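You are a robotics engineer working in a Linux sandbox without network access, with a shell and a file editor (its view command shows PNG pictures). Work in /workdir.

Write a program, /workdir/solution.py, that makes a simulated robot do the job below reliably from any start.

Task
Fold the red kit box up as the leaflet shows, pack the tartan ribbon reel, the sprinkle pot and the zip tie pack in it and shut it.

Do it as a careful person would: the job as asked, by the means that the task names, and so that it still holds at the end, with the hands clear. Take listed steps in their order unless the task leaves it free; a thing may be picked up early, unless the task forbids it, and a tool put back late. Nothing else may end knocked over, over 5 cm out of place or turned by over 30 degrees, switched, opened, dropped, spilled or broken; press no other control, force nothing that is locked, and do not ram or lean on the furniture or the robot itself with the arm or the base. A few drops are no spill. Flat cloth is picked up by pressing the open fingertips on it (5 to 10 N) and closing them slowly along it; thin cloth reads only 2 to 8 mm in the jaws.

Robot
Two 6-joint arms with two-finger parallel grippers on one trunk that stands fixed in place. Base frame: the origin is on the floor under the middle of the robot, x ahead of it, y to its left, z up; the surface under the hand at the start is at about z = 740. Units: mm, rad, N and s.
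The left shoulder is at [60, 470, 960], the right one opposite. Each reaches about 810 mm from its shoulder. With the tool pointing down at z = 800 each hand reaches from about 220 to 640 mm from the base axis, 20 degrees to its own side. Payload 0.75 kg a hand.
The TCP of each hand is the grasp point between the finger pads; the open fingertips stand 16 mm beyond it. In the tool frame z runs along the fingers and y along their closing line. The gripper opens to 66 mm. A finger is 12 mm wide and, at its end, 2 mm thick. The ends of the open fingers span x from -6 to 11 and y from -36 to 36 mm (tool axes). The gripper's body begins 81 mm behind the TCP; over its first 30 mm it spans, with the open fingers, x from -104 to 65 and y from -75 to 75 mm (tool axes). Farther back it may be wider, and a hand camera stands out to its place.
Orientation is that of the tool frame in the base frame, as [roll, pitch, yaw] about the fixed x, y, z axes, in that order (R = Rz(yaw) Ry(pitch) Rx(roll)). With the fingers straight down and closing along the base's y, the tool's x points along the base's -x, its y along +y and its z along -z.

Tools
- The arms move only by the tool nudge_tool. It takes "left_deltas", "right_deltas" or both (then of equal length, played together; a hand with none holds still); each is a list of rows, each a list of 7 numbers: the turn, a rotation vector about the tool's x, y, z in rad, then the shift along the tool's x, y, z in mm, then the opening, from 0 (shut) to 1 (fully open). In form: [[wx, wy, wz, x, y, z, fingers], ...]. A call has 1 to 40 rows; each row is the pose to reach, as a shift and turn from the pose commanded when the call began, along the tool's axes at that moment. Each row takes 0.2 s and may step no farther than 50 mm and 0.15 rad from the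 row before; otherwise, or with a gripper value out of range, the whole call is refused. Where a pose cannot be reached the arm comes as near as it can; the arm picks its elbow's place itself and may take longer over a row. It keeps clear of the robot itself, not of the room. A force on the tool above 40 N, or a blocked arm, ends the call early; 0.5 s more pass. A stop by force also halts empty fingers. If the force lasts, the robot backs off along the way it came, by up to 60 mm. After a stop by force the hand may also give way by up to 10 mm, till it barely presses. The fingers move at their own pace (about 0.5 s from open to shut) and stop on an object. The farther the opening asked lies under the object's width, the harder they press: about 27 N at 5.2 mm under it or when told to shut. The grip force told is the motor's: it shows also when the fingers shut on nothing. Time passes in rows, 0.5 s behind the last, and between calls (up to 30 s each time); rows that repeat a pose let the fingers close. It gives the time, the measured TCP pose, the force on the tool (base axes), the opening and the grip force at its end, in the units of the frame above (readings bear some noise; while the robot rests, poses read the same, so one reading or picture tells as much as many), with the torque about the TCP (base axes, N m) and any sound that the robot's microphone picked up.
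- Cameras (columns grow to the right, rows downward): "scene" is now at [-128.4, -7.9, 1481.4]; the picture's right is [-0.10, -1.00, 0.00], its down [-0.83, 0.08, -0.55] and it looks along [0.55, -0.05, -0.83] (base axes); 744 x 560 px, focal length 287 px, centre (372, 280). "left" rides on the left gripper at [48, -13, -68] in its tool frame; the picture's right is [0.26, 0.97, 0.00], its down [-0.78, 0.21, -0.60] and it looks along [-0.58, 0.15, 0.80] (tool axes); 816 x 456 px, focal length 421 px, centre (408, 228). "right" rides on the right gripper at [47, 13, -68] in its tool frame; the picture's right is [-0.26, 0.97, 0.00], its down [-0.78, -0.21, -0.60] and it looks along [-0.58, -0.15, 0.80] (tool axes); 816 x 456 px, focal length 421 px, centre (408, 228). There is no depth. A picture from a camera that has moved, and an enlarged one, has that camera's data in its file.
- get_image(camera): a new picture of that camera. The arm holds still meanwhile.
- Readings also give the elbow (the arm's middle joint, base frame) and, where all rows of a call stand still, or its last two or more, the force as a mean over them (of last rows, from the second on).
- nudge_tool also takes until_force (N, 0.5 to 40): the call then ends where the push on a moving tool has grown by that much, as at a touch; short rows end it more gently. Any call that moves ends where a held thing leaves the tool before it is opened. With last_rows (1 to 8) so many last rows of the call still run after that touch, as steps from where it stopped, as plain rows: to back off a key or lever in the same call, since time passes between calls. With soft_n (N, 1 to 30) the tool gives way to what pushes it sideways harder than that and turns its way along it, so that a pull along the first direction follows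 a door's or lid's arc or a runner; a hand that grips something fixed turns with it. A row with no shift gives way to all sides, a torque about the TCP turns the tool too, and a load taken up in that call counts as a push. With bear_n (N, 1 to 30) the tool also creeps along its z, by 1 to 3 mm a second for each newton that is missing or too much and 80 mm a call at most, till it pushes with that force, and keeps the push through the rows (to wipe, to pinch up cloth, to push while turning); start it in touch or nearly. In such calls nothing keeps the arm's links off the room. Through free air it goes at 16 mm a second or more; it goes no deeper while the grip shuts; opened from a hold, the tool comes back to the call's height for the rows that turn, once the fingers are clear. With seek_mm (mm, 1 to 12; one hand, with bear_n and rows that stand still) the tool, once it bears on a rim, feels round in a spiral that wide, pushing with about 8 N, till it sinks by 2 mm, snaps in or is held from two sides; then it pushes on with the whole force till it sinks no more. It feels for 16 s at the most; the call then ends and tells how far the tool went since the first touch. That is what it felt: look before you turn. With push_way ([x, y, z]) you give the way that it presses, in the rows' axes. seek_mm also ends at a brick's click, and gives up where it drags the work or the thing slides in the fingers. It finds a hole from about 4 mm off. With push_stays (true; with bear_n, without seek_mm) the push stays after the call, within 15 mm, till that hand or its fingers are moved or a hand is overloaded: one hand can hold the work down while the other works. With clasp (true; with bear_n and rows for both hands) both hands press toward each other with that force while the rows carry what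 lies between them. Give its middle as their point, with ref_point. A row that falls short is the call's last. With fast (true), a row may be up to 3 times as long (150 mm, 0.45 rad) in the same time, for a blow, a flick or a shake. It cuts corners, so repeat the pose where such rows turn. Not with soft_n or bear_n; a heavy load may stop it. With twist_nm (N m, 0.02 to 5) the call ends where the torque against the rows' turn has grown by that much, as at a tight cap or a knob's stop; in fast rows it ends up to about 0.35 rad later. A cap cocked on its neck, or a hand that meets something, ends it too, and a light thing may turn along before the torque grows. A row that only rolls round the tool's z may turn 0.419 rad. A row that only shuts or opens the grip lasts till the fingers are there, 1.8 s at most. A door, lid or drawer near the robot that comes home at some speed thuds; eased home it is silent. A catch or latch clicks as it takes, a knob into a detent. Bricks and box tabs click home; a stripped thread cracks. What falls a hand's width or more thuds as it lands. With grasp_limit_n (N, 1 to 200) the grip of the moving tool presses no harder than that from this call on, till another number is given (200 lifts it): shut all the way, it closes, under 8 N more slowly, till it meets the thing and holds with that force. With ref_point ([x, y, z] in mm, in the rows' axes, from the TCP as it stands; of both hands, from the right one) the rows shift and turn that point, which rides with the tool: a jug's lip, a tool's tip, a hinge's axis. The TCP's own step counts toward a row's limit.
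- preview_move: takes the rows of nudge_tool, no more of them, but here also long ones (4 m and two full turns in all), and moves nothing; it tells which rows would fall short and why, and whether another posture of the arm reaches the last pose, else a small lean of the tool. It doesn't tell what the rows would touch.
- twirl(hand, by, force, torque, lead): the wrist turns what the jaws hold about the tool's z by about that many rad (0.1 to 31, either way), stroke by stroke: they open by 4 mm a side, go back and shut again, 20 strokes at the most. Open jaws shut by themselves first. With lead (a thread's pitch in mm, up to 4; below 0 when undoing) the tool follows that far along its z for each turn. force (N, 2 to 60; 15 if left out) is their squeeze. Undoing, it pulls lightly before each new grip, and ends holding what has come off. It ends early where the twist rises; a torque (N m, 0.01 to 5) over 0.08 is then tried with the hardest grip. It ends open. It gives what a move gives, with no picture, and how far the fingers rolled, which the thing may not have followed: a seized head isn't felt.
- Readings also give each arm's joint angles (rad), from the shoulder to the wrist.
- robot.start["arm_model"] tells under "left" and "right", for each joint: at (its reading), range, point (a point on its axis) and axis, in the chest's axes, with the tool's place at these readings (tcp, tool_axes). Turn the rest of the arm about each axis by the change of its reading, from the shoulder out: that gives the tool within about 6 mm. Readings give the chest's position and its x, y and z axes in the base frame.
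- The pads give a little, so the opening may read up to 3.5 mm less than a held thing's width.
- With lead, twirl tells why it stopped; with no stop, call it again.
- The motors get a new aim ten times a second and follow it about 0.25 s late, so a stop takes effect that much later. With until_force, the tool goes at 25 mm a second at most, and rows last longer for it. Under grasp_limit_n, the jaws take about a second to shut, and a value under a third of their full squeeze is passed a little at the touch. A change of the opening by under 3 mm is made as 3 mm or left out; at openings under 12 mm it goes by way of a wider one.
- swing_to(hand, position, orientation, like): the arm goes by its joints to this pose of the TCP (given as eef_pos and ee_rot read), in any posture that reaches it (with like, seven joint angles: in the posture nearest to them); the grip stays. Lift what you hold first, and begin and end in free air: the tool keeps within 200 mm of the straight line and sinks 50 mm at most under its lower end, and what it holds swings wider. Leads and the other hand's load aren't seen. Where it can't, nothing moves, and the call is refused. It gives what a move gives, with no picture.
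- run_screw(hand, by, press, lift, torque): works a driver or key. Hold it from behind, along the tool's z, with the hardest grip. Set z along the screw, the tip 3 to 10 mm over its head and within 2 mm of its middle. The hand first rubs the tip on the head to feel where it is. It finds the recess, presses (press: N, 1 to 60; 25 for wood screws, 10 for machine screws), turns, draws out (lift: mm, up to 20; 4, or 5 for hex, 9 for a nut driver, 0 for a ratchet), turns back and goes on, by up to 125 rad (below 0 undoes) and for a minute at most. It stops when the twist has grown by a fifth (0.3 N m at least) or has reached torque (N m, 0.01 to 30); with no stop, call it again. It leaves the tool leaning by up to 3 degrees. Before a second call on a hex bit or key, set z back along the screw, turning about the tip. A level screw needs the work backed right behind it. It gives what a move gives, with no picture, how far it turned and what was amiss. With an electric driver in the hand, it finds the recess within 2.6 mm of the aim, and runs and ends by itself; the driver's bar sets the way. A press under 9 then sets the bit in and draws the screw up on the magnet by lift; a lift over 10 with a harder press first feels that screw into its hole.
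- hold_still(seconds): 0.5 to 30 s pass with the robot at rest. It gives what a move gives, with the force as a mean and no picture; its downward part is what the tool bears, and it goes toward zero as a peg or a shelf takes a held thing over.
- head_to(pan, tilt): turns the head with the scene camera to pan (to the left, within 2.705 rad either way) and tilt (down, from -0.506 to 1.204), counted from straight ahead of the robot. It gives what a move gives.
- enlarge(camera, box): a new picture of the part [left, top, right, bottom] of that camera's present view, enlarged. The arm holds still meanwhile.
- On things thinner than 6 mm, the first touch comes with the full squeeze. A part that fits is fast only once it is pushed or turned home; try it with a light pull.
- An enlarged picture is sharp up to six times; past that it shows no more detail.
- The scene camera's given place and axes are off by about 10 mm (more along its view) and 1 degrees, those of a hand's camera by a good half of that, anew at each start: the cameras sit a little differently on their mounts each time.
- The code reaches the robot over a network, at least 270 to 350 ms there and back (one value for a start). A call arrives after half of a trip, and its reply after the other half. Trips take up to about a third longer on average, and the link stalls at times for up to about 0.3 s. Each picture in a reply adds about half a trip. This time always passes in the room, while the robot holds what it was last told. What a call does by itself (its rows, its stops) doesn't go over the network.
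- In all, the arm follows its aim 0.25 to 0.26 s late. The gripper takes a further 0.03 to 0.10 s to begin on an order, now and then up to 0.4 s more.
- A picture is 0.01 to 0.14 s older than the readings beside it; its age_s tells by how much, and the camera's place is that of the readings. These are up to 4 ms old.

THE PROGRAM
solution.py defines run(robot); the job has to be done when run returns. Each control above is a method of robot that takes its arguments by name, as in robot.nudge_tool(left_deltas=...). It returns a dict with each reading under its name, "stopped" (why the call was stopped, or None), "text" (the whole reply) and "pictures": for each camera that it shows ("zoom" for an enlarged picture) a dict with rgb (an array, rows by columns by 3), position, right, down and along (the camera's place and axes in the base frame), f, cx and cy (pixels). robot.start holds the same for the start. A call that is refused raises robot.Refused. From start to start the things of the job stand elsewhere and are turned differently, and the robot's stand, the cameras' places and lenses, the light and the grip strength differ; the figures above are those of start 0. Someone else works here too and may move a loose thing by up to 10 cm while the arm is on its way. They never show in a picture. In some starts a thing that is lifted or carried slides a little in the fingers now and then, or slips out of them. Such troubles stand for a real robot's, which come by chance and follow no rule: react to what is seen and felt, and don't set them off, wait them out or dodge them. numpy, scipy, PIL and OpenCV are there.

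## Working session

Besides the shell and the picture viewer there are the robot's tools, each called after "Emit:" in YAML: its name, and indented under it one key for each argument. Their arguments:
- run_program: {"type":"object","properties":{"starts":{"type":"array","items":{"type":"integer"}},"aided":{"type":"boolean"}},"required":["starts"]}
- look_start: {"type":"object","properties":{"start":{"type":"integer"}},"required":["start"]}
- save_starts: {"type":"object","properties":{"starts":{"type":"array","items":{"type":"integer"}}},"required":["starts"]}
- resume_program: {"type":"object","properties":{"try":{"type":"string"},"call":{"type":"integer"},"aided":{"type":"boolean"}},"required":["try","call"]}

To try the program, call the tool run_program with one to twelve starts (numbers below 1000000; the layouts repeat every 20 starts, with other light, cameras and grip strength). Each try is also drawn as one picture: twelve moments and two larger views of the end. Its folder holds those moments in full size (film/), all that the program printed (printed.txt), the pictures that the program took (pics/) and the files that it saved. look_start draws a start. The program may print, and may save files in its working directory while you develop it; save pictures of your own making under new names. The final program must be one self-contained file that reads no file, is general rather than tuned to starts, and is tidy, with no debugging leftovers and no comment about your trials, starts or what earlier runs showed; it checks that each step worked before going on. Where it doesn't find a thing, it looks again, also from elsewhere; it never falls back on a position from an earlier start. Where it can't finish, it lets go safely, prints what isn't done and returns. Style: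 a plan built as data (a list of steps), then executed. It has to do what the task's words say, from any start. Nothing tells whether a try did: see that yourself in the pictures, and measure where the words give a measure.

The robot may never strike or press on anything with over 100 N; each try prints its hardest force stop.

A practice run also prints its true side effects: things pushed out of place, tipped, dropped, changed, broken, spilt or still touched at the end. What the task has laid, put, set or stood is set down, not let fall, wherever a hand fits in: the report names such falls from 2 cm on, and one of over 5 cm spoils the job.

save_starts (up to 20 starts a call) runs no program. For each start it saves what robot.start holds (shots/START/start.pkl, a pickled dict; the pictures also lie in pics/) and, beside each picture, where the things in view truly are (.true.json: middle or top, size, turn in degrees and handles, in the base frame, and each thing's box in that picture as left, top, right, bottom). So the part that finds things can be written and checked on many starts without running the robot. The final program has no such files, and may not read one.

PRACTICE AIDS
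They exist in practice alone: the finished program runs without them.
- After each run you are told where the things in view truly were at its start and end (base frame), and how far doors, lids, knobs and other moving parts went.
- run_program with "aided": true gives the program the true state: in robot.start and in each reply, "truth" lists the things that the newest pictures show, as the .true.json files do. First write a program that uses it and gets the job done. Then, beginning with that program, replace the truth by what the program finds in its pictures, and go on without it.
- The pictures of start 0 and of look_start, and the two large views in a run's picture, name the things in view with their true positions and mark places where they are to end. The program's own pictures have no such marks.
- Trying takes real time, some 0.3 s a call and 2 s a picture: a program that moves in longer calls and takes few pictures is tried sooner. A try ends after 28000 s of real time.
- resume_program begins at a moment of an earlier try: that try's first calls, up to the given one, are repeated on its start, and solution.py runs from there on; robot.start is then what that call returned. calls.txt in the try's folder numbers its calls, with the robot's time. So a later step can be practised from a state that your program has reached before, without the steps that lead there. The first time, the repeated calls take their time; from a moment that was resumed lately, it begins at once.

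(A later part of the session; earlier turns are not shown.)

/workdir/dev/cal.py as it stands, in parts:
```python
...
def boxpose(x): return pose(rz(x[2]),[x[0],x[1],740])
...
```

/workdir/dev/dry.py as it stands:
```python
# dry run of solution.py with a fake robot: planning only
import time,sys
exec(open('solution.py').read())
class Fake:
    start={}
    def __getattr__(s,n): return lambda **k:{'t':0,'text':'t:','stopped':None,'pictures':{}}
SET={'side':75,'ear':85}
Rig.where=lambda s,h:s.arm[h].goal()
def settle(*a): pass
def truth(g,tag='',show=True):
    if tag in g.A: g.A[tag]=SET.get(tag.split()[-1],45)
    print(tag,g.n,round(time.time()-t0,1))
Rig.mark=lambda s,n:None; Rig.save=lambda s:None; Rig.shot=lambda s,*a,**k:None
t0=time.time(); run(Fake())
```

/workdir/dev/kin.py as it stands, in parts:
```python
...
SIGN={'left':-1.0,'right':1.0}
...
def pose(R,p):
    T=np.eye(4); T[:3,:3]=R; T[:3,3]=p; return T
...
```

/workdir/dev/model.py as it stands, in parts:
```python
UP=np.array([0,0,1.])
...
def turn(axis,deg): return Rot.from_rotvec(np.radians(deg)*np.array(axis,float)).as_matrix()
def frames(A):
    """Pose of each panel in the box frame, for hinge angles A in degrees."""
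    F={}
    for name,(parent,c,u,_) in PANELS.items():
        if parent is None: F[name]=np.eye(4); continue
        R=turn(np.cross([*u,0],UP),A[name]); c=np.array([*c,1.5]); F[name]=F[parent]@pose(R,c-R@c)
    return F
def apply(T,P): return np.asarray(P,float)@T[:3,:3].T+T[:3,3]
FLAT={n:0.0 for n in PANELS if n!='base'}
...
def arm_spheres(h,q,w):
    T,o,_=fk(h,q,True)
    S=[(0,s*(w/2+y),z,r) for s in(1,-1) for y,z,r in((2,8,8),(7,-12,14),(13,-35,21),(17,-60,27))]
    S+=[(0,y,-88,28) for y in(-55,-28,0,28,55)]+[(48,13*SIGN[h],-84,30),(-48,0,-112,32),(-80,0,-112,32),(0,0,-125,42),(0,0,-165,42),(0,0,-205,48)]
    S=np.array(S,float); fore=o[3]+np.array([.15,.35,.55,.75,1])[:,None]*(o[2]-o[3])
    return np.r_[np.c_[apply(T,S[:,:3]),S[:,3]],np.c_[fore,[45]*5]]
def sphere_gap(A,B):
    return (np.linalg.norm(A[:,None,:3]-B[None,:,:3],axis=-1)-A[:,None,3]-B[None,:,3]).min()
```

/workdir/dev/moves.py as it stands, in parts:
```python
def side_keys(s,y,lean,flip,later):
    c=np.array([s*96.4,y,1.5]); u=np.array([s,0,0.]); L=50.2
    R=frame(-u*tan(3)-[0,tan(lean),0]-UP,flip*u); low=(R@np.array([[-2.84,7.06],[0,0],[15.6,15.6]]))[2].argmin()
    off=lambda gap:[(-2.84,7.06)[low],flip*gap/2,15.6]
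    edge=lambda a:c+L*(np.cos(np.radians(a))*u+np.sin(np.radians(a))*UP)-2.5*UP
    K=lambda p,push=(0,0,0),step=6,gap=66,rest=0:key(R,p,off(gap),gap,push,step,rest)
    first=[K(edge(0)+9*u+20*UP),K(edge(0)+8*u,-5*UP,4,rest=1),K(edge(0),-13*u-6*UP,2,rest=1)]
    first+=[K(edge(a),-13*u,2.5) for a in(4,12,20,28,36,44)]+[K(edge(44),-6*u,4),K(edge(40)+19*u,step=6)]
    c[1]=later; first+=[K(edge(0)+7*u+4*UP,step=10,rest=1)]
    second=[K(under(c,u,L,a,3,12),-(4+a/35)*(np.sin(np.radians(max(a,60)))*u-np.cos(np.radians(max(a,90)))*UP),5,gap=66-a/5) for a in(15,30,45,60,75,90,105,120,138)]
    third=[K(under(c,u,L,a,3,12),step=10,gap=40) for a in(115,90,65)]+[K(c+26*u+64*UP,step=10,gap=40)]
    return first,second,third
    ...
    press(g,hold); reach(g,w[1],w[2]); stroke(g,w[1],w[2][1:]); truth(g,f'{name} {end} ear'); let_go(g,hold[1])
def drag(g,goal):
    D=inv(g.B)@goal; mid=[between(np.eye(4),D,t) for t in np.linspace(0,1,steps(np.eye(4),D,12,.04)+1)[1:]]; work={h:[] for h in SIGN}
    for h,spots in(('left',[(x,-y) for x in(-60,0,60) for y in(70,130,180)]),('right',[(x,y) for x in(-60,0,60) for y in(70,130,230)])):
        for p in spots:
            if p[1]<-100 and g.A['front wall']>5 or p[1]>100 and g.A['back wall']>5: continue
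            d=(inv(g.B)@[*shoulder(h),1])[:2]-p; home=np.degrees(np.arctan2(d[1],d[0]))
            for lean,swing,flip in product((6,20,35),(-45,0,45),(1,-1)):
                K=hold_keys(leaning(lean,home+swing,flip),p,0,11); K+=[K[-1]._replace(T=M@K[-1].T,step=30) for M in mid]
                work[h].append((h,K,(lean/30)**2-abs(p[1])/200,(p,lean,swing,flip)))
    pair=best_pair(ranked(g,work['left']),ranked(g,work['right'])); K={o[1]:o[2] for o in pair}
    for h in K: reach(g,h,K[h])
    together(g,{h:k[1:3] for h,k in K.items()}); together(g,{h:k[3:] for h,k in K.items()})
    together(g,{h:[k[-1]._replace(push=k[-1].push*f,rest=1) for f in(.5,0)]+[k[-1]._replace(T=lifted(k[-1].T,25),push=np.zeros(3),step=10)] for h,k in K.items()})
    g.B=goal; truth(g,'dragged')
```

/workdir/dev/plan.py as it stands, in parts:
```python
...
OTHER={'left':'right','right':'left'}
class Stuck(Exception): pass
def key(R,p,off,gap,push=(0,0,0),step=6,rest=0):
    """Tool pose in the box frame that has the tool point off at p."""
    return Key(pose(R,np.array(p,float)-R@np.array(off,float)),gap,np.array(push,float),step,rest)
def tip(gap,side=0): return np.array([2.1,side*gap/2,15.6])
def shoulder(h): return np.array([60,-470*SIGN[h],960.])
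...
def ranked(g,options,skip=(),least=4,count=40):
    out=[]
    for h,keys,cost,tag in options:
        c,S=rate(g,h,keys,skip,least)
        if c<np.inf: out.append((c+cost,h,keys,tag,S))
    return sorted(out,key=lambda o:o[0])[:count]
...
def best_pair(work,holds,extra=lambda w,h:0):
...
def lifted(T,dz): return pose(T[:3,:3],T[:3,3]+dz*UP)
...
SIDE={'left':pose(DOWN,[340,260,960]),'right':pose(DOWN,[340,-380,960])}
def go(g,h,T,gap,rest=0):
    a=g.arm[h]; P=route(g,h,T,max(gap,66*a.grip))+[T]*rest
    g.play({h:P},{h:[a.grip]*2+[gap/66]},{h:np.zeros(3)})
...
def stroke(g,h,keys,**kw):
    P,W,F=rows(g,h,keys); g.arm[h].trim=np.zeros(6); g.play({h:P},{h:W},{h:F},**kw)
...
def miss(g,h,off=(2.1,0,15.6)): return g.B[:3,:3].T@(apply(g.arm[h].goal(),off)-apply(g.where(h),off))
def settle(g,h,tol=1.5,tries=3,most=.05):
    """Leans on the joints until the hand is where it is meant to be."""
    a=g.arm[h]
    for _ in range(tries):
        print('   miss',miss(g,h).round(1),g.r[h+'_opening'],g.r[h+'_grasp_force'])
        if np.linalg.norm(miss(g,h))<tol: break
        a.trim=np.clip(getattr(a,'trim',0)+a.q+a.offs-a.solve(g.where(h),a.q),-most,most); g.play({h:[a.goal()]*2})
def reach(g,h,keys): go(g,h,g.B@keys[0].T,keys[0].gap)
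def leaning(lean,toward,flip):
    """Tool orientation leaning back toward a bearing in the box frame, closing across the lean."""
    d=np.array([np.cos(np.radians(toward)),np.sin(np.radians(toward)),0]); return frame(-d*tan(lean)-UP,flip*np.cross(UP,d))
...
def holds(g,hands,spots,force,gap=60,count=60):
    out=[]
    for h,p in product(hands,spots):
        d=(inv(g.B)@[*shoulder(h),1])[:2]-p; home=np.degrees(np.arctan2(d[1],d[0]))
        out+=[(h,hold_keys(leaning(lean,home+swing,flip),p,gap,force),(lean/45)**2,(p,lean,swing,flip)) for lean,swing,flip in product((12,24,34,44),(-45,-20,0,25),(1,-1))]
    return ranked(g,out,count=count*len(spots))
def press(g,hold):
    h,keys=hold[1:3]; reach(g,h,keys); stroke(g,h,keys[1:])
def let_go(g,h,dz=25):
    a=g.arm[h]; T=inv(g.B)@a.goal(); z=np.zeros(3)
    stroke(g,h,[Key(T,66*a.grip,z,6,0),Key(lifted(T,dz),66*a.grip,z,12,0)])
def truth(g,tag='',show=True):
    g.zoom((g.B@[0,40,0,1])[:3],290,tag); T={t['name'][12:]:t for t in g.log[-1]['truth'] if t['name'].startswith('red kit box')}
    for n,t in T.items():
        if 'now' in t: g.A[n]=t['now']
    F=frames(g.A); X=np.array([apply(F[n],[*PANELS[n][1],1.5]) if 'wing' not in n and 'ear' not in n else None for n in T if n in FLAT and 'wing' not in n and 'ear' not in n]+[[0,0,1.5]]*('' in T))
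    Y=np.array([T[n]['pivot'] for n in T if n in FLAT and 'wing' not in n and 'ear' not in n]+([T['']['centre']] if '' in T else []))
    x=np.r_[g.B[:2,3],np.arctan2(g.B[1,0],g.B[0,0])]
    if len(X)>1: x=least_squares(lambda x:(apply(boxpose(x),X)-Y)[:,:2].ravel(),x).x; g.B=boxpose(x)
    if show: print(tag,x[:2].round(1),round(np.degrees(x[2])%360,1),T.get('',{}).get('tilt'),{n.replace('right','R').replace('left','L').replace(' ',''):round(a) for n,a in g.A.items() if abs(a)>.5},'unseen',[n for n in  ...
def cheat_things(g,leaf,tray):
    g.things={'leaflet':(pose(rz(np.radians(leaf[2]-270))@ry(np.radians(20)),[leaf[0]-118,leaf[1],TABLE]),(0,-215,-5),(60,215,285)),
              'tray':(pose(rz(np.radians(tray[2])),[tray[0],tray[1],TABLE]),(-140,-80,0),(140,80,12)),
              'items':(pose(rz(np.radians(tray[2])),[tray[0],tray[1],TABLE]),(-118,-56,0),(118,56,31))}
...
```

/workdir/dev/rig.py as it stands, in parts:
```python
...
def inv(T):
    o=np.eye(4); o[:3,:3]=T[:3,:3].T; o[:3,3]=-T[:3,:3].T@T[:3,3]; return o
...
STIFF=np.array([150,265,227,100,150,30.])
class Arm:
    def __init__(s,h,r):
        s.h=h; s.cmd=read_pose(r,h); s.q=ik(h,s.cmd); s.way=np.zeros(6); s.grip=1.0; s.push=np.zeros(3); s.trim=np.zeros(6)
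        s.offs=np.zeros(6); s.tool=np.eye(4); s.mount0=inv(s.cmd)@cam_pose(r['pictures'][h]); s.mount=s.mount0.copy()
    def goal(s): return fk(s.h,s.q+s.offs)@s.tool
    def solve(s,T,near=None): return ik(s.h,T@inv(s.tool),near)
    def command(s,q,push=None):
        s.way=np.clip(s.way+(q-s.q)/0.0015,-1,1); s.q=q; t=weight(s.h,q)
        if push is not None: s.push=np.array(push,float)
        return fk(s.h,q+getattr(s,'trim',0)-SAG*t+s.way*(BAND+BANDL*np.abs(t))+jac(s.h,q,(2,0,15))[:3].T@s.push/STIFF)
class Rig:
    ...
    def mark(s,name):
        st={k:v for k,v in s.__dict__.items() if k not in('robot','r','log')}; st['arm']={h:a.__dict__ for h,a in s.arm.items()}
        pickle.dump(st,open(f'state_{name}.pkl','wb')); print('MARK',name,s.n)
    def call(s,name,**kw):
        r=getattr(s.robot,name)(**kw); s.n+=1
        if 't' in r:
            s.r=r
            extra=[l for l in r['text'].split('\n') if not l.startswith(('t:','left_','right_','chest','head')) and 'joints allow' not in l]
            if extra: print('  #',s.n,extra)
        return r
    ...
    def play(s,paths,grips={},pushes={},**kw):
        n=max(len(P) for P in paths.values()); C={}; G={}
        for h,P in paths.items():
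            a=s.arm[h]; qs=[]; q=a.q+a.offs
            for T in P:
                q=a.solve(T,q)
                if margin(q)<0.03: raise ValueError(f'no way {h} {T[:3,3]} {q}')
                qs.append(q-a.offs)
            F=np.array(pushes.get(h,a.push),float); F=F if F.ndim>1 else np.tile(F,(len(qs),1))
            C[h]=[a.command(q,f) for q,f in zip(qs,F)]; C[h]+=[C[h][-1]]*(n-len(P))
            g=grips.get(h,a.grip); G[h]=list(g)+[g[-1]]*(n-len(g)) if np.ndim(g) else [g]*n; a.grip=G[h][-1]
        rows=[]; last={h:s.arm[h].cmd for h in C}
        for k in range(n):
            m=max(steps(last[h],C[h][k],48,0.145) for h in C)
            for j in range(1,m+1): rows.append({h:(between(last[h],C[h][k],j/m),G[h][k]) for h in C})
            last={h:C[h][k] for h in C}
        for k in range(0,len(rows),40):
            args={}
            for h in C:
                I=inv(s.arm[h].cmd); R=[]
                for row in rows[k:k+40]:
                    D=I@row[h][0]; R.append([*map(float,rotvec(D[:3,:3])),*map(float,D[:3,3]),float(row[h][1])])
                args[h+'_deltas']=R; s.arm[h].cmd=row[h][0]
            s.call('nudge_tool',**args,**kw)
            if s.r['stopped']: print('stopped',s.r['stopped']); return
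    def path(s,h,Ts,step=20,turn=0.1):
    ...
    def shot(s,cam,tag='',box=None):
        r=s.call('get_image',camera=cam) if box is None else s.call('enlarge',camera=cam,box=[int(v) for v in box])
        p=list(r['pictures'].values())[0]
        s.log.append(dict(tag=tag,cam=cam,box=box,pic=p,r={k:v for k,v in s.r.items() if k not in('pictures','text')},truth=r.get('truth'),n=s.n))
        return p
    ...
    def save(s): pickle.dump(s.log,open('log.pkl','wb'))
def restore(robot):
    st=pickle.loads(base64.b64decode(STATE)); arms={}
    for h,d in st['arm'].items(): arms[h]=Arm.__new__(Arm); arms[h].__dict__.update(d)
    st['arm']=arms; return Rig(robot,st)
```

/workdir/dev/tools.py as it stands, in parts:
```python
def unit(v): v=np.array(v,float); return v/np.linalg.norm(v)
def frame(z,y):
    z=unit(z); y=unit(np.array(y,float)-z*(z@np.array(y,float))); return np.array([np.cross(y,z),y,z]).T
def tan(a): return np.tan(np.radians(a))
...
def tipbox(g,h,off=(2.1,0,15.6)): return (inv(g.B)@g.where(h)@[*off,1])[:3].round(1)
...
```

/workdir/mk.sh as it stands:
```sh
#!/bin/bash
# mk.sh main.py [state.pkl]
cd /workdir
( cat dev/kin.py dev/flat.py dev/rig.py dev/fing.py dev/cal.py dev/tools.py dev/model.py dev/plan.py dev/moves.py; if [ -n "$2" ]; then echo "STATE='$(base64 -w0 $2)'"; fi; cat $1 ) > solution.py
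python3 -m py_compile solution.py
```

Emit:
resume_program:
  try: "027_start14"
  call: 67
  aided: true

```text
start 14: the program ran to its end; ended at 250 s after 27 calls; force stops 0; side effects: kit box is still touched; picture: runs/029_start14/film.png
truly, at the start (base frame, mm): red kit box middle [374.0, -83.0, 741.0], turned -180.0 degrees; tartan ribbon reel middle [309.0, 228.0, 756.0], turned -92.0 degrees; red kit box inside top [374.0, -85.0, 743.0], turned -180.0 degrees; sprinkle pot middle [394.0, 225.0, 757.0], turned -92.0 degrees; zip tie pack middle [479.0, 222.0, 754.0], turned -92.0 degrees; towel middle [480.0, 433.0, 761.0], its own corners [[614.0, 447.0, 742.0], [541.0, 495.0, 741.0], [345.0, 369.0, 763.0], [471.0, 448.0, 783.0]], 21% lying open; trims tray middle [399.0, 225.0, 746.0], turned -92.0 degrees; red kit box front wall middle [373.0, 44.0, 741.0], turned to -0.0 degrees (shut 90.0, open 0.0); red kit box right side middle [252.0, -84.0, 741.0], turned to 0.0 degrees (shut 90.0, open 0.0); red kit box wall top middle [373.0, 73.0, 741.0], turned to -0.0 degrees (shut 90.0, open 0.0); red kit box right front ear middle [251.0, 44.0, 741.0], turned to -0.0 degrees (shut 90.0, open 0.0); red kit box left side middle [496.0, -83.0, 741.0], turned to 0.0 degrees (shut 90.0, open 0.0); red kit box inner wall middle [373.0, 101.0, 741.0], turned to 0.0 degrees (shut 90.0, open 0.0); red kit box back wall middle [375.0, -211.0, 741.0], turned to -0.0 degrees (shut 90.0, open 0.0); red kit box left front ear middle [495.0, 45.0, 741.0], turned to -0.0 degrees (shut 90.0, open 0.0); red kit box right back ear middle [253.0, -211.0, 741.0], turned to 0.0 degrees (shut 90.0, open 0.0)
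truly, at the end (base frame, mm): red kit box middle [393.0, -90.0, 741.0], turned -179.0 degrees; tartan ribbon reel middle [309.0, 228.0, 756.0], turned -92.0 degrees; red kit box inside top [393.0, -92.0, 743.0], turned -179.0 degrees; sprinkle pot middle [394.0, 225.0, 757.0], turned -92.0 degrees; zip tie pack middle [479.0, 222.0, 754.0], turned -92.0 degrees; red kit box left back ear middle [476.0, -189.0, 777.0], turned to 87.4 degrees (shut 90.0, open 0.0); red kit box front wall middle [391.0, 37.0, 742.0], turned to 0.1 degrees (shut 90.0, open 0.0); red kit box wall top middle [391.0, 66.0, 742.0], turned to -0.0 degrees (shut 90.0, open 0.0); red kit box right side middle [271.0, -92.0, 742.0], turned to 0.6 degrees (shut 90.0, open 0.0); red kit box back wall middle [395.0, -218.0, 741.0], turned to 0.0 degrees (shut 90.0, open 0.0); red kit box right front ear middle [269.0, 36.0, 742.0], turned to 0.0 degrees (shut 90.0, open 0.0); red kit box inner wall middle [391.0, 94.0, 742.0], turned to 0.0 degrees (shut 90.0, open 0.0); red kit box left side middle [500.0, -89.0, 765.0], turned to 65.1 degrees (shut 90.0, open 0.0); red kit box left front ear middle [499.0, 39.0, 765.0], turned to 0.0 degrees (shut 90.0, open 0.0); red kit box left lid wing middle [508.0, -342.0, 742.0], turned to 0.1 degrees (shut 90.0, open 0.0); red kit box lid middle [396.0, -340.0, 741.0], turned to -0.0 degrees (shut 90.0, open 0.0)
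truly, parts that move: red kit box front wall turns from 90 (shut) to 0 (open) degrees: -0 at the start, -0 to 0.1 on the way, 0.1 at the end; red kit box right side turns from 90 (shut) to 0 (open) degrees: 0 at the start, 0 to 1.2 on the way, 0.6 at the end; red kit box wall top turns from 90 (shut) to 0 (open) degrees: -0 at the start, -0.1 to -0 on the way, -0 at the end; red kit box right front ear turns from 90 (shut) to 0 (open) degrees: -0 at the start, -0 to -0 on the way, 0 at the end; red kit box left side turns from 90 (shut) to 0 (open) degrees: 0 at the start, 0 to 132.5 on the way, 65.1 at the end; red kit box inner wall turns from 90 (shut) to 0 (open) degrees: 0 at the start, 0 to 0.1 on the way, 0 at the end; red kit box back wall turns from 90 (shut) to 0 (open) degrees: -0 at the start, -0 to -0 on the way, 0 at the end; red kit box left front ear turns from 90 (shut) to 0 (open) degrees: -0 at the start, -0 to -0 on the way, 0 at the end
((30, -50), 24, -20, 1)
aim [-97.  139.3  32.4] is [-98.9 140.   33.9] F [-11.  -7.  -4.]  [393.1 -90.3] 180.7 0 {'Rside': 1, 'Lside': 88, 'Lbackear': 17} unseen []
aim [-82.8 132.9  37. ] is [-84.1 134.1  38.6] F [-11.  -5.  -4.]  [393.1 -90.3] 180.7 0 {'Rside': 1, 'Lside': 89, 'Lbackear': 38} unseen []
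aim [-72.  121.3  40.5] is [-72.8 123.3  41.4] F [-10.  -6.  -4.]  [393.1 -90.3] 180.7 0 {'Rside': 1, 'Lside': 88, 'Lbackear': 59} unseen []
aim [-66.2 106.2  42.3] is [-68.3 108.7  42.3] F [9. 9. 3.]  [393.1 -90.3] 180.7 0 {'Rside': 1, 'Lside': 88, 'Lbackear': 83} unseen []
aim [-66.3  90.   42.3] is [-67.8  92.8  42.2] F [8. 8. 3.]  [393.1 -90.3] 180.7 0 {'Rside': 1, 'Lside': 88, 'Lbackear': 113} unseen []
aim [-72.3  75.   40.4] is [-73.5  78.   39.3] F [9. 9. 2.]  [393.1 -90.3] 180.7 0 {'Rside': 1, 'Lside': 79, 'Lbackear': 140} unseen []
aim [-83.1  63.5  36.9] is [-83.2  64.9  35.5] F [11.  9.  2.]  [393.1 -90.3] 180.7 0 {'Rside': 1, 'Lside': 66, 'Lbackear': 152} unseen []
aim [-83.1  63.5  36.9] is [-83.5  64.1  35.7] F [7. 6. 1.]  [393.1 -90.3] 180.7 0 {'Rside': 1, 'Lside': 66, 'Lbackear': 152} unseen []
aim [-69.3  80.6  41.4] is [-70.3  79.9  42.2] F [-10.  -8.  -3.]  [393.1 -90.3] 180.7 0 {'Rside': 1, 'Lside': 65, 'Lbackear': 122} unseen []
 [393.1 -90.3] 180.7 0 {'Rside': 1, 'Lside': 65, 'Lbackear': 87} unseen []
```

```bash
cd /workdir
python3 - <<'E'
import numpy as np
def ang(s): return s if s<13 else (s-8.2)/0.37
for r in(48,36):
  for F in np.arange(.1,1.3,.1):
    a=np.zeros(3)
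    for i in range(300):
        d=np.radians(np.cumsum(a)); e=np.c_[np.cos(d),np.sin(d)]; L=np.array([50.9,6.9,r]); P=np.r_[[[0,0]],np.cumsum(e*L[:,None],0)]
        s=np.array([(P[3]-P[k])@e[2] for k in range(3)])*F*[1,1.05,1.05]
        a+=.2*(np.minimum([ang(v) for v in s],[90,200,200])-a)
    print(r,a.round(),a.sum().round(),end=' | ')
  print()
E
```

```text
48 [10.  6.  5.] 21.0 | 48 [33. 12. 10.] 55.0 | 48 [52. 24. 19.] 95.0 | 48 [54. 39. 32.] 125.0 | 48 [39. 53. 46.] 137.0 | 48 [14. 66. 60.] 139.0 | 48 [ 4. 77. 73.] 154.0 | 48 [-2. 88. 87.] 173.0 | 48 [ -2.  97. 100.] 196.0 | 48 [  6. 106. 114.] 226.0 | 48 [ 37. 115. 128.] 280.0 | 48 [ 90. 123. 141.] 354.0 | 
36 [9. 5. 4.] 18.0 | 36 [27.  9.  8.] 44.0 | 36 [50. 14. 11.] 75.0 | 36 [63. 26. 19.] 108.0 | 36 [62. 37. 29.] 129.0 | 36 [49. 48. 39.] 136.0 | 36 [25. 58. 49.] 133.0 | 36 [ 7. 68. 60.] 134.0 | 36 [-3. 76. 70.] 142.0 | 36 [-12.  83.  80.] 152.0 | 36 [-16.  90.  90.] 164.0 | 36 [-17.  96. 100.] 180.0 | 
```

```bash
cd /workdir && python3 - <<'E'
s=open('dev/plan.py').read()
s=s.replace("def press(g,hold):","""def make_way(g,h,work):
    \"\"\"Takes hand h off where it stands in the way of the other hand's work.\"\"\"
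    a=g.arm[h]
    if sphere_gap(arm_spheres(h,a.q+a.offs,66*a.grip),work[4])<30: go(g,h,SIDE[h],66*a.grip)
def press(g,hold):
    make_way(g,OTHER[hold[1]],hold)""")
open('dev/plan.py','w').write(s)
s=open('dev/moves.py').read()
a=s.index('def side_keys'); b=s.index('def drag')
s=s[:a]+'''def corner(R):
    """The x of the fingertip's lower corner."""
    return -2.84 if R[2,0]>0.02 else 7.06 if R[2,0]<-0.02 else 2.1
def scooper(u,lean,flip):
    """Key maker for the finger whose inner face pushes an edge that points along u."""
    R=frame(-u*tan(3)-np.cross(UP,u)*tan(lean)-UP,flip*u)
    return lambda p,push=(0,0,0),step=6,gap=66,rest=0:key(R,[p[0],p[1],max(p[2],-1)],[corner(R),flip*gap/2,15.6],gap,push,step,rest)
def crack(K,c,u,L,force,top):
    """Lifts a flat panel's edge by friction until its crease keeps a little of the bend."""
    edge=lambda a:c+L*(np.cos(np.radians(a))*u+np.sin(np.radians(a))*UP)-2.5*UP
    keys=[K(edge(0)+9*u+20*UP),K(edge(0)+8*u,-6*UP,4,rest=1),K(edge(0),-force*u-7*UP,2)]
    keys+=[K(edge(a),-force*u,L/12) for a in np.linspace(4,top,5)]
    return keys+[K(edge(top),-5*u,4),K(edge(0)+9*u+(edge(top)[2]+3)*UP,step=8)]
def behind(F,p,u,depth):
    """Fingertip place and push that hold a panel (pose F, edge point p, flat direction u) from its outer side."""
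    e=F[:3,:3]@u; n=F[:3,2]; steep=e@u<0.1
    return apply(F,p)-depth*(e if steep else UP+0.1*u),n if steep else -u
def side_keys(name,y,lean,flip,later):
    s=1 if name=='right' else -1; u=np.array([s,0,0.]); K=scooper(u,s*lean,flip)
    first=crack(K,np.array([s*96.4,y,1.5]),u,50.2,15,28); second=[K([s*155,later,20]),K([s*155,later,-1],-5*UP,5,rest=1),K([s*146.6,later,-1],-9*u-3*UP,3)]
    at=lambda a:behind(frames({**FLAT,name+' side':a})[name+' side'],[s*146.6,later,0],u,min(12,a/3))
    for a,force in((15,9),(30,8),(45,6),(60,5),(75,5),(90,6),(105,7),(120,8),(138,8)): p,n=at(a); second.append(K(p,force*n,5,66-a/5))
    return first,second,[K(at(a)[0],step=10,gap=40) for a in(115,90,68)]+[K([s*123,later,66],step=10,gap=40)]
def fold_side(g,name):
    s=1 if name=='right' else -1; skip=[name+n for n in(' side',' front ear',' back ear')]; ys=(-80,-40,0,40,80)
    tags=[(h,(y,lean*SIGN[h],flip,np.clip(y+on*SIGN[h],-85,85))) for h,y,lean,flip,on in product(SIGN,ys,(0,8,16),(1,-1),(0,45))]
    work=[(h,sum(side_keys(name,*t),[]),(t[1]/6)**2+abs(t[3]-t[0])/60,t) for h,t in tags]
    w,hold=best_pair(ranked(g,work,skip,least=2,count=80),holds(g,SIGN,[(-s*x,y) for y in ys for x in(45,)],26),lambda w,h:((w[0]-h[0][1])/15)**2)
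    press(g,hold); h=w[1]; first,second,third=side_keys(name,*w[3]); reach(g,h,first); stroke(g,h,first[1:]); truth(g,'broken')
    stroke(g,h,second); settle(g,h,4,1); stroke(g,h,third); truth(g,name+' side'); let_go(g,hold[1])
def ear_keys(g,name,end,lean,toward,flip):
    s=1 if name=='right' else -1; e=1 if end=='back' else -1; R=leaning(lean,toward,flip)
    def at(a,side=87,r=37):
        F=frames({**FLAT,name+' side':side})[name+' side']
        return apply(F,[s*132,e*98.3,1.5])+r*(np.cos(np.radians(a))*np.array([0,e,0.])+np.sin(np.radians(a))*F[:3,2])
    now=g.A[name+' side']; start=g.A[f'{name} {end} ear']; K=lambda p,step=9,rest=0:key(R,p,tip(0),0,step=step,rest=rest)
    return [K(at(start-32,now)+35*UP),K(at(start-32,now))]+[K(at(a)) for a in np.linspace(start,122,7)]+[K(at(122),rest=1),K(at(95)),K(at(65)),K(at(50)+35*UP,12)]
def bearing(g,h,p):
    d=(inv(g.B)@[*shoulder(h),1])[:2]-p; return np.degrees(np.arctan2(d[1],d[0]))
def fold_ear(g,name,end):
    skip=[name+' side',f'{name} {end} ear']; work=[]; e=1 if end=='back' else -1; s=1 if name=='right' else -1
    for h in SIGN:
        work+=[(h,ear_keys(g,name,end,lean,bearing(g,h,[s*80,e*98])+swing,flip),(lean/14)**2,(lean,swing,flip)) for lean,swing,flip in product((3,14,25),(-40,0,40),(1,-1))]
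    w,hold=best_pair(ranked(g,work,skip),holds(g,SIGN,[(0,-e*y) for y in(0,50)]+[(-s*30,-e*50)],18))
    press(g,hold); reach(g,w[1],w[2]); stroke(g,w[1],w[2][1:]); truth(g,f'{name} {end} ear'); let_go(g,hold[1])
ROLL=('front wall','wall top','inner wall')
def roll(*a): return frames({**FLAT,**dict(zip(ROLL,a))})['inner wall']
def front_keys(x,lean,flip):
    u=np.array([0,-1.,0]); K=scooper(u,lean,flip); end=210.5 if 35<abs(x)<71 else 207.5
    first=crack(K,np.array([x,-101.7,1.5]),u,end-101.7,9,28); second=[K([x,-end-8,20]),K([x,-end-8,-1],-5*UP,5,rest=1),K([x,-end,-1],-6*u-3*UP,3)]
    for a,depth,force in(((10,4,4),6,6),((25,9,8),10,5),((45,13,11),14,4),((62,17,14),20,3),((78,20,16),24,3),((88,24,20),24,3)):
        p,n=behind(roll(*a),[x,-end,0],u,depth+end-207.5); second.append(K(p,force*n,7))
    second+=[K(behind(roll(*a),[x,-end,0],u,20)[0],step=12) for a in((70,14,10),(52,8,5),(36,4,2))]
    return first,second+[second[-1]._replace(T=lifted(second[-1].T,40))]
def jaws(a,b,side,flip,push=(0,0,0),step=5,squeeze=0,rest=0):
    """Key with the two fingertips at a and b, the tool leaning to the side about the line between them."""
    a=np.array(a,float); b=np.array(b,float); y=unit(b-a); R=turn(y,side)@frame(-UP,y)
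    R=turn(y,side)@frame(-UP+y*y[2],flip*y); return key(R,(a+b)/2,tip(0),max(0,np.linalg.norm(b-a)-squeeze),push,step,rest)
def tuck_keys(x,side,flip):
    keys=[]; on=lambda a,r:apply(roll(*a),[x,-159.5-r,0])
    for a,lift in(((30,2,0),25),((30,2,0),0),((50,10,8),0),((70,15,12),0),((88,22,18),0)):
        b=on(a,26)+lift*UP+(a[0]<40)*np.array([0,-14,4]); keys.append(jaws(b-[0,27,27],b,side,flip,step=7))
    for a,r,z in((30,26,45),(45,28,38),(60,32,28),(75,34,21),(84,34,19),(90,34,18.4)): keys.append(jaws([x,-103.2,z],on((90,a,a),r),side,flip,step=4))
    return keys+[keys[-1]._replace(gap=2,rest=3)],[keys[-1]._replace(gap=30,rest=2),keys[-1]._replace(gap=30,T=lifted(keys[-1].T,55),step=12)]
def fold_front(g):
    skip=list(ROLL)+[n for n in FLAT if 'front ear' in n]; xs=(-20,0,20,53,80)
    work=[('left',sum(front_keys(*t),[]),(t[1]/8)**2+(t[0]/60)**2,t) for t in product(xs,(0,8,16),(1,-1))]
    w,hold=best_pair(ranked(g,work,skip),holds(g,['right'],[(x,y) for x in(0,20,45) for y in(30,65)],20),lambda w,h:((w[0]-h[0][0])/20)**2)
    press(g,hold); first,second=front_keys(*w[3]); reach(g,'left',first); stroke(g,'left',first[1:]); truth(g,'broken'); stroke(g,'left',second); truth(g,'front up'); g.mark('up')
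def tuck(g):
    skip=list(ROLL)+[n for n in FLAT if 'front ear' in n]
    t=ranked(g,[('left',sum(tuck_keys(*t),[]),(t[1]/20)**2+(t[0]/30)**2,t) for t in product((0,20),(0,-12,-24,12,24),(1,-1))],skip)[0]; print(t[0],t[3])
    K,out=tuck_keys(*t[3]); reach(g,'left',K)
    for a,b in((1,4),(4,6),(6,7),(7,8),(8,9),(9,11),(11,12)): stroke(g,'left',K[a:b]); print(miss(g,'left').round(1),g.r['left_opening'],g.r['left_grasp_force'],end=' '); truth(g,'')
    stroke(g,'left',out); truth(g,'tucked'); let_go(g,'right')
'''+s[b:]
open('dev/moves.py','w').write(s)
s=open('dev/plan.py').read()
s=s.replace("print(tag,x[:2].round(1),round(np.degrees(x[2])%360,1),T.get('',{}).get('tilt'),{n.replace('right','R').replace('left','L').replace(' ',''):round(a) for n,a in g.A.items() if abs(a)>.5},'unseen',[n for n in FLAT if n not in T and abs(g.A[n])>.5])",
"print(tag,x[:2].round(),round(np.degrees(x[2])%360,1),' '.join(''.join(w[0] for w in n.split())+('=' if n in T else '?')+str(round(a)) for n,a in g.A.items() if abs(a)>1.5))")
open('dev/plan.py','w').write(s)
E
cat > dev/e12.py <<'E'
def run(robot):
    g=restore(robot); g.A=dict(FLAT); cheat_things(g,(682,-47,269),(399,225,178))
    try:
        fold_side(g,'left'); drag(g,boxpose([386,-90,np.radians(180)])); fold_side(g,'right'); g.mark('sides')
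        for n,e in product(('left','right'),('front','back')): fold_ear(g,n,e)
        g.mark('ears'); fold_front(g); tuck(g); g.mark('front')
    except Stuck as e: print('STUCK',e)
    finally: g.save()
E
./mk.sh dev/e12.py runs/011_start14/state_cal.pkl; sed -i "s/^    print(tag,g.n.*/    if tag=='front up': g.A.update(dict(zip(ROLL,(47,6,3))))\n&/; s/^t0=time.time(); run/Rig.r=None; Fake.start={'left_opening':0,'left_grasp_force':0}; Rig.call=lambda s,*a,**k:s.__dict__.update(r={'stopped':None,'left_opening':0,'left_grasp_force':0})\n&/" dev/dry.py; python3 dev/dry.py | cut -c1-150
```

```text
  pair 3.2 r 1.6 (40,0,1,85) l 1.6 ((45,40),44,25,-1) gap 33
broken 37 2.7
left side 37 2.8
  pair -2.0 l -0.9 ((-60,-180),6,0,-1) r -1.1 ((-60,230),6,-45,1) gap 242
dragged 37 4.5
  pair 8.4 r 2.8 (0,8,-1,45) l 3.6 ((-45,0),44,-20,1) gap 18
broken 37 8.6
right side 37 8.7
  pair 2.6 l 2.5 (14,0,-1) r 0.1 ((30,50),12,-20,1) gap 50
left front ear 37 9.8
  pair 0.3 r 0.0 (3,40,1) l 0.3 ((0,-50),24,0,-1) gap 39
left back ear 37 11.4
  pair 1.2 l 1.1 (14,40,1) r 0.1 ((0,50),12,-20,-1) gap 33
right front ear 37 12.9
  pair 0.5 r 0.0 (3,40,1) l 0.4 ((0,-50),24,0,-1) gap 33
right back ear 37 14.7
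  pair 5.7 l 1.6 (53,0,-1) r 0.4 ((20,65),12,25,1) gap 23
broken 37 16.3
front up 37 16.3
0.9863031810726455 (0, 0, -1)
[0. 0. 0.] 0 0  37 16.6
[0. 0. 0.] 0 0  37 16.6
[0. 0. 0.] 0 0  37 16.6
[0. 0. 0.] 0 0  37 16.6
[0. 0. 0.] 0 0  37 16.6
[0. 0. 0.] 0 0  37 16.6
[0. 0. 0.] 0 0  37 16.6
tucked 37 16.6
```

Emit:
resume_program:
  try: "011_start14"
  call: 37
  aided: true

```text
start 14: the program ran to its end; ended at 160 s after 18 calls; force stops 2, the hardest at 56 N; side effects: none; picture: runs/030_start14/film.png
truly, at the start (base frame, mm): red kit box middle [374.0, -83.0, 741.0], turned -180.0 degrees; tartan ribbon reel middle [309.0, 228.0, 756.0], turned -92.0 degrees; red kit box inside top [374.0, -85.0, 743.0], turned -180.0 degrees; sprinkle pot middle [394.0, 225.0, 757.0], turned -92.0 degrees; zip tie pack middle [479.0, 222.0, 754.0], turned -92.0 degrees; towel middle [480.0, 433.0, 761.0], its own corners [[614.0, 447.0, 742.0], [541.0, 495.0, 741.0], [345.0, 369.0, 763.0], [471.0, 448.0, 783.0]], 21% lying open; trims tray middle [399.0, 225.0, 746.0], turned -92.0 degrees; red kit box front wall middle [373.0, 44.0, 741.0], turned to -0.0 degrees (shut 90.0, open 0.0); red kit box right side middle [252.0, -84.0, 741.0], turned to 0.0 degrees (shut 90.0, open 0.0); red kit box wall top middle [373.0, 73.0, 741.0], turned to -0.0 degrees (shut 90.0, open 0.0); red kit box right front ear middle [251.0, 44.0, 741.0], turned to -0.0 degrees (shut 90.0, open 0.0); red kit box left side middle [496.0, -83.0, 741.0], turned to 0.0 degrees (shut 90.0, open 0.0); red kit box inner wall middle [373.0, 101.0, 741.0], turned to 0.0 degrees (shut 90.0, open 0.0); red kit box back wall middle [375.0, -211.0, 741.0], turned to -0.0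 degrees (shut 90.0, open 0.0); red kit box left front ear middle [495.0, 45.0, 741.0], turned to -0.0 degrees (shut 90.0, open 0.0); red kit box right back ear middle [253.0, -211.0, 741.0], turned to 0.0 degrees (shut 90.0, open 0.0)
truly, at the end (base frame, mm): red kit box middle [363.0, -79.0, 742.0], turned 179.0 degrees; tartan ribbon reel middle [309.0, 228.0, 756.0], turned -92.0 degrees; red kit box inside top [363.0, -81.0, 743.0], turned 179.0 degrees; sprinkle pot middle [394.0, 225.0, 757.0], turned -92.0 degrees; zip tie pack middle [479.0, 222.0, 754.0], turned -92.0 degrees; red kit box left lid wing middle [472.0, -333.0, 742.0], turned to 0.2 degrees (shut 90.0, open 0.0); red kit box lid middle [360.0, -329.0, 741.0], turned to 0.0 degrees (shut 90.0, open 0.0); red kit box left front ear middle [487.0, 47.0, 742.0], turned to 0.0 degrees (shut 90.0, open 0.0); red kit box left back ear middle [484.0, -208.0, 742.0], turned to 1.3 degrees (shut 90.0, open 0.0); red kit box back wall middle [362.0, -207.0, 742.0], turned to -0.0 degrees (shut 90.0, open 0.0); red kit box wall top middle [365.0, 77.0, 742.0], turned to 0.0 degrees (shut 90.0, open 0.0); red kit box front wall middle [365.0, 48.0, 742.0], turned to 0.0 degrees (shut 90.0, open 0.0); red kit box inner wall middle [366.0, 105.0, 742.0], turned to 0.0 degrees (shut 90.0, open 0.0); red kit box lid flap middle [359.0, -446.0, 742.0], turned to 0.1 degrees (shut 90.0, open 0.0); red kit box left side middle [485.0, -81.0, 742.0], turned to 0.0 degrees (shut 90.0, open 0.0); trims tray middle [399.0, 225.0, 746.0], turned -92.0 degrees
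truly, parts that move: red kit box front wall turns from 90 (shut) to 0 (open) degrees: -0 at the start, -0 to 0.1 on the way, 0 at the end; red kit box right side turns from 90 (shut) to 0 (open) degrees: 0 at the start, 0 to 0 on the way, 0 at the end; red kit box wall top turns from 90 (shut) to 0 (open) degrees: -0 at the start, -0 to -0 on the way, 0 at the end; red kit box right front ear turns from 90 (shut) to 0 (open) degrees: -0 at the start, -0 to -0 on the way, 0 at the end; red kit box left side turns from 90 (shut) to 0 (open) degrees: 0 at the start, 0 to 0.3 on the way, 0 at the end; red kit box inner wall turns from 90 (shut) to 0 (open) degrees: 0 at the start, 0 to 0 on the way, 0 at the end; red kit box back wall turns from 90 (shut) to 0 (open) degrees: -0 at the start, -0 to -0 on the way, -0 at the end; red kit box left front ear turns from 90 (shut) to 0 (open) degrees: -0 at the start, -0 to -0 on the way, 0 at the end
  pair 3.2 r 1.6 (40,0,1,85) l 1.6 ((45,40),44,25,-1) gap 33
  # 41 ['stops so far: 1, the hardest at 40 N', 'stopped in row 14 (left hand): the force on the tool passed its limit at 40 N (the readings are from after the stop); the commanded pose is now the measured one']
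stopped stopped in row 14 (left hand): the force on the tool passed its limit at 40 N (the readings are from after the stop); the commanded pose is now the measured one
broken [370. -86.] 179.9 
  # 43 ['stops so far: 1, the hardest at 40 N']
  # 44 ['stops so far: 1, the hardest at 40 N']
   miss [-22.8   0.7  23.4] 38.7 0.1
  # 45 ['stops so far: 1, the hardest at 40 N']
  # 46 ['stops so far: 1, the hardest at 40 N']
left side [357. -82.] 179.3 
  # 48 ['stops so far: 1, the hardest at 40 N']
  pair -2.0 l -0.9 ((-60,-180),6,-45,1) r -1.1 ((-60,230),6,-45,1) gap 252
  # 49 ['stops so far: 1, the hardest at 40 N']
  # 50 ['stops so far: 1, the hardest at 40 N']
  # 51 ['stops so far: 1, the hardest at 40 N']
  # 52 ['stops so far: 2, the hardest at 56 N', 'stopped in row 5 (right hand): the force on the tool passed its limit at 56 N (the readings are from after the stop); the commanded pose is now the measured one']
stopped stopped in row 5 (right hand): the force on the tool passed its limit at 56 N (the readings are from after the stop); the commanded pose is now the measured one
  # 53 ['stops so far: 2, the hardest at 56 N']
  # 54 ['stops so far: 2, the hardest at 56 N']
dragged [363. -79.] 179.3 
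STUCK no posture for the two hands
```

```bash
cd /workdir
python3 - <<'E'
s=open('dev/rig.py').read()
s=s.replace("('t:','left_','right_','chest','head')","('t:','left_','right_','chest','head','stops so')")
s=s.replace("if s.r['stopped']: print('stopped',s.r['stopped']); return","if s.r['stopped'] or 'out of reach' in s.r.get('text',''): raise Stuck('halted')")
s=s.replace("class Arm:","class Stuck(Exception): pass\nclass Arm:")
open('dev/rig.py','w').write(s)
s=open('dev/plan.py').read()
s=s.replace("class Stuck(Exception): pass\n","")
s=s.replace("reach(g,h,keys); stroke(g,h,keys[1:])\n","reach(g,h,keys); stroke(g,h,keys[1:]); print('   held',g.r[h+'_wrist_force'])\n")
open('dev/plan.py','w').write(s)
s=open('dev/moves.py').read()
s=s.replace("for x in(45,)],26)","for x in(45,)],19)").replace("for y in(30,65)],20)","for y in(30,65)],17)").replace("-e*50)],18)","-e*50)],15)")
open('dev/moves.py','w').write(s)
E
./mk.sh dev/e12.py runs/011_start14/state_cal.pkl
```

```text
(no output)
```

Emit:
resume_program:
  try: "011_start14"
  call: 37
  aided: true

```text
start 14: the program ran to its end; ended at 280 s after 47 calls; force stops 1, the hardest at 40 N; side effects: kit box is still touched; kit box right front ear is still touched; picture: runs/031_start14/film.png
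truly, at the start (base frame, mm): red kit box middle [374.0, -83.0, 741.0], turned -180.0 degrees; tartan ribbon reel middle [309.0, 228.0, 756.0], turned -92.0 degrees; red kit box inside top [374.0, -85.0, 743.0], turned -180.0 degrees; sprinkle pot middle [394.0, 225.0, 757.0], turned -92.0 degrees; zip tie pack middle [479.0, 222.0, 754.0], turned -92.0 degrees; towel middle [480.0, 433.0, 761.0], its own corners [[614.0, 447.0, 742.0], [541.0, 495.0, 741.0], [345.0, 369.0, 763.0], [471.0, 448.0, 783.0]], 21% lying open; trims tray middle [399.0, 225.0, 746.0], turned -92.0 degrees; red kit box front wall middle [373.0, 44.0, 741.0], turned to -0.0 degrees (shut 90.0, open 0.0); red kit box right side middle [252.0, -84.0, 741.0], turned to 0.0 degrees (shut 90.0, open 0.0); red kit box wall top middle [373.0, 73.0, 741.0], turned to -0.0 degrees (shut 90.0, open 0.0); red kit box right front ear middle [251.0, 44.0, 741.0], turned to -0.0 degrees (shut 90.0, open 0.0); red kit box left side middle [496.0, -83.0, 741.0], turned to 0.0 degrees (shut 90.0, open 0.0); red kit box inner wall middle [373.0, 101.0, 741.0], turned to 0.0 degrees (shut 90.0, open 0.0); red kit box back wall middle [375.0, -211.0, 741.0], turned to -0.0 degrees (shut 90.0, open 0.0); red kit box left front ear middle [495.0, 45.0, 741.0], turned to -0.0 degrees (shut 90.0, open 0.0); red kit box right back ear middle [253.0, -211.0, 741.0], turned to 0.0 degrees (shut 90.0, open 0.0)
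truly, at the end (base frame, mm): red kit box middle [404.0, -93.0, 741.0], turned -179.0 degrees; tartan ribbon reel middle [309.0, 228.0, 756.0], turned -92.0 degrees; red kit box inside top [404.0, -95.0, 743.0], turned -179.0 degrees; sprinkle pot middle [394.0, 225.0, 757.0], turned -92.0 degrees; zip tie pack middle [479.0, 222.0, 754.0], turned -92.0 degrees; red kit box right front ear middle [280.0, 33.0, 741.0], turned to -0.0 degrees (shut 90.0, open 0.0); red kit box left back ear middle [483.0, -201.0, 773.0], turned to 67.6 degrees (shut 90.0, open 0.0); red kit box left side middle [508.0, -92.0, 766.0], turned to 73.4 degrees (shut 90.0, open 0.0); red kit box back wall middle [405.0, -220.0, 741.0], turned to 0.0 degrees (shut 90.0, open 0.0); red kit box front wall middle [402.0, 34.0, 742.0], turned to 0.0 degrees (shut 90.0, open 0.0); red kit box right side middle [282.0, -94.0, 741.0], turned to -0.0 degrees (shut 90.0, open 0.0); red kit box wall top middle [402.0, 63.0, 742.0], turned to -0.1 degrees (shut 90.0, open 0.0); red kit box inner wall middle [402.0, 92.0, 742.0], turned to 0.1 degrees (shut 90.0, open 0.0); red kit box left front ear middle [483.0, 22.0, 773.0], turned to 57.0 degrees (shut 90.0, open 0.0); red kit box right back ear middle [283.0, -221.0, 742.0], turned to 0.1 degrees (shut 90.0, open 0.0); red kit box lid middle [406.0, -342.0, 741.0], turned to -0.0 degrees (shut 90.0, open 0.0)
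truly, parts that move: red kit box front wall turns from 90 (shut) to 0 (open) degrees: -0 at the start, -0 to 0.1 on the way, 0 at the end; red kit box right side turns from 90 (shut) to 0 (open) degrees: 0 at the start, 0 to 1.3 on the way, -0 at the end; red kit box wall top turns from 90 (shut) to 0 (open) degrees: -0 at the start, -0.1 to -0 on the way, -0.1 at the end; red kit box right front ear turns from 90 (shut) to 0 (open) degrees: -0 at the start, -0 to -0 on the way, -0 at the end; red kit box left side turns from 90 (shut) to 0 (open) degrees: 0 at the start, 0 to 134.4 on the way, 73.4 at the end; red kit box inner wall turns from 90 (shut) to 0 (open) degrees: 0 at the start, 0 to 0.1 on the way, 0.1 at the end; red kit box back wall turns from 90 (shut) to 0 (open) degrees: -0 at the start, -0 to -0 on the way, 0 at the end; red kit box left front ear turns from 90 (shut) to 0 (open) degrees: -0 at the start, -0.5 to 57 on the way, 57 at the end
  pair 3.2 r 1.6 (40,0,1,85) l 1.6 ((45,40),44,25,-1) gap 33
   held [-0.7, 0.9, 21.3]
broken [370. -86.] 180.3 ls=4
   miss [-3.5  0.7 -2. ] 38.6 1.1
left side [369. -87.] 180.0 ls=73
  pair -2.0 l -0.9 ((-60,-180),6,0,-1) r -1.1 ((-60,230),6,-45,1) gap 246
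dragged [387. -90.] 180.0 ls?73
  pair 8.4 r 2.7 (0,8,-1,45) l 3.6 ((-45,0),44,-20,1) gap 18
   held [2.7, 0.1, 22.9]
broken [398. -89.] 180.0 ls=73
   miss [ 4.3 -3.5  3.7] 38.1 0.1
right side [404. -88.] 180.7 ls=73
MARK sides 65
  pair 3.4 l 3.3 (25,0,-1) r 0.1 ((0,50),12,25,1) gap 46
   held [2.1, 3.4, 20.3]
left front ear [403. -91.] 180.6 ls=68 lfe=57
  pair 0.3 r 0.0 (3,-40,1) l 0.3 ((30,-50),24,-20,1) gap 50
   held [2.2, -2.1, 21.0]
left back ear [403. -92.] 180.6 ls=73 lfe=57 lbe=68
  pair 0.6 l 0.2 (3,-40,1) r 0.1 ((-30,50),12,25,-1) gap 28
   held [4.6, 2.3, 21.3]
  # 84 ['stopped in row 6 (left hand): the force on the tool passed its limit at 40 N (the readings are from after the stop); the commanded pose is now the measured one']
STUCK halted
```

```bash
cd /workdir && cat > dev/e13.py <<'E'
def run(robot):
    g=restore(robot)
    try:
        drag(g,boxpose([386,-90,np.radians(180)]))
        hk=[o for o in holds(g,['left'],[(-45,0)],19) if o[3][1:]==(44,-20,1)][0]; print(hk[3]); press(g,hk); g.mark('held'); h='right'
        first,second,third=side_keys('right',0,8,-1,45); reach(g,h,first)
        for k in first[1:7]:
            k=k._replace(gap=62,T=k.T@pose(np.eye(3),[0,-2,0]))
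            stroke(g,h,[k]); off=(2.1,-g.r[h+'_opening']/2,15.6); o2=(2.1,g.r[h+'_opening']/2,15.6)
            print('aim',apply(k.T,off).round(1),'is',tipbox(g,h,off),'inner z',tipbox(g,h,o2)[2],'F',(g.B[:3,:3].T@g.r[h+'_wrist_force']).round(),g.r[h+'_opening'],g.r[h+'_grasp_force'],'hold',tipbox(g,'left'),g.r['left_wrist_force'],end=' ')
            B=g.B; truth(g,''); g.B=B
            g.shot('right')
    except Stuck as e: print('STUCK',e)
    finally: g.save()
E
./mk.sh dev/e13.py runs/031_start14/state_sides.pkl
```

```text
(no output)
```

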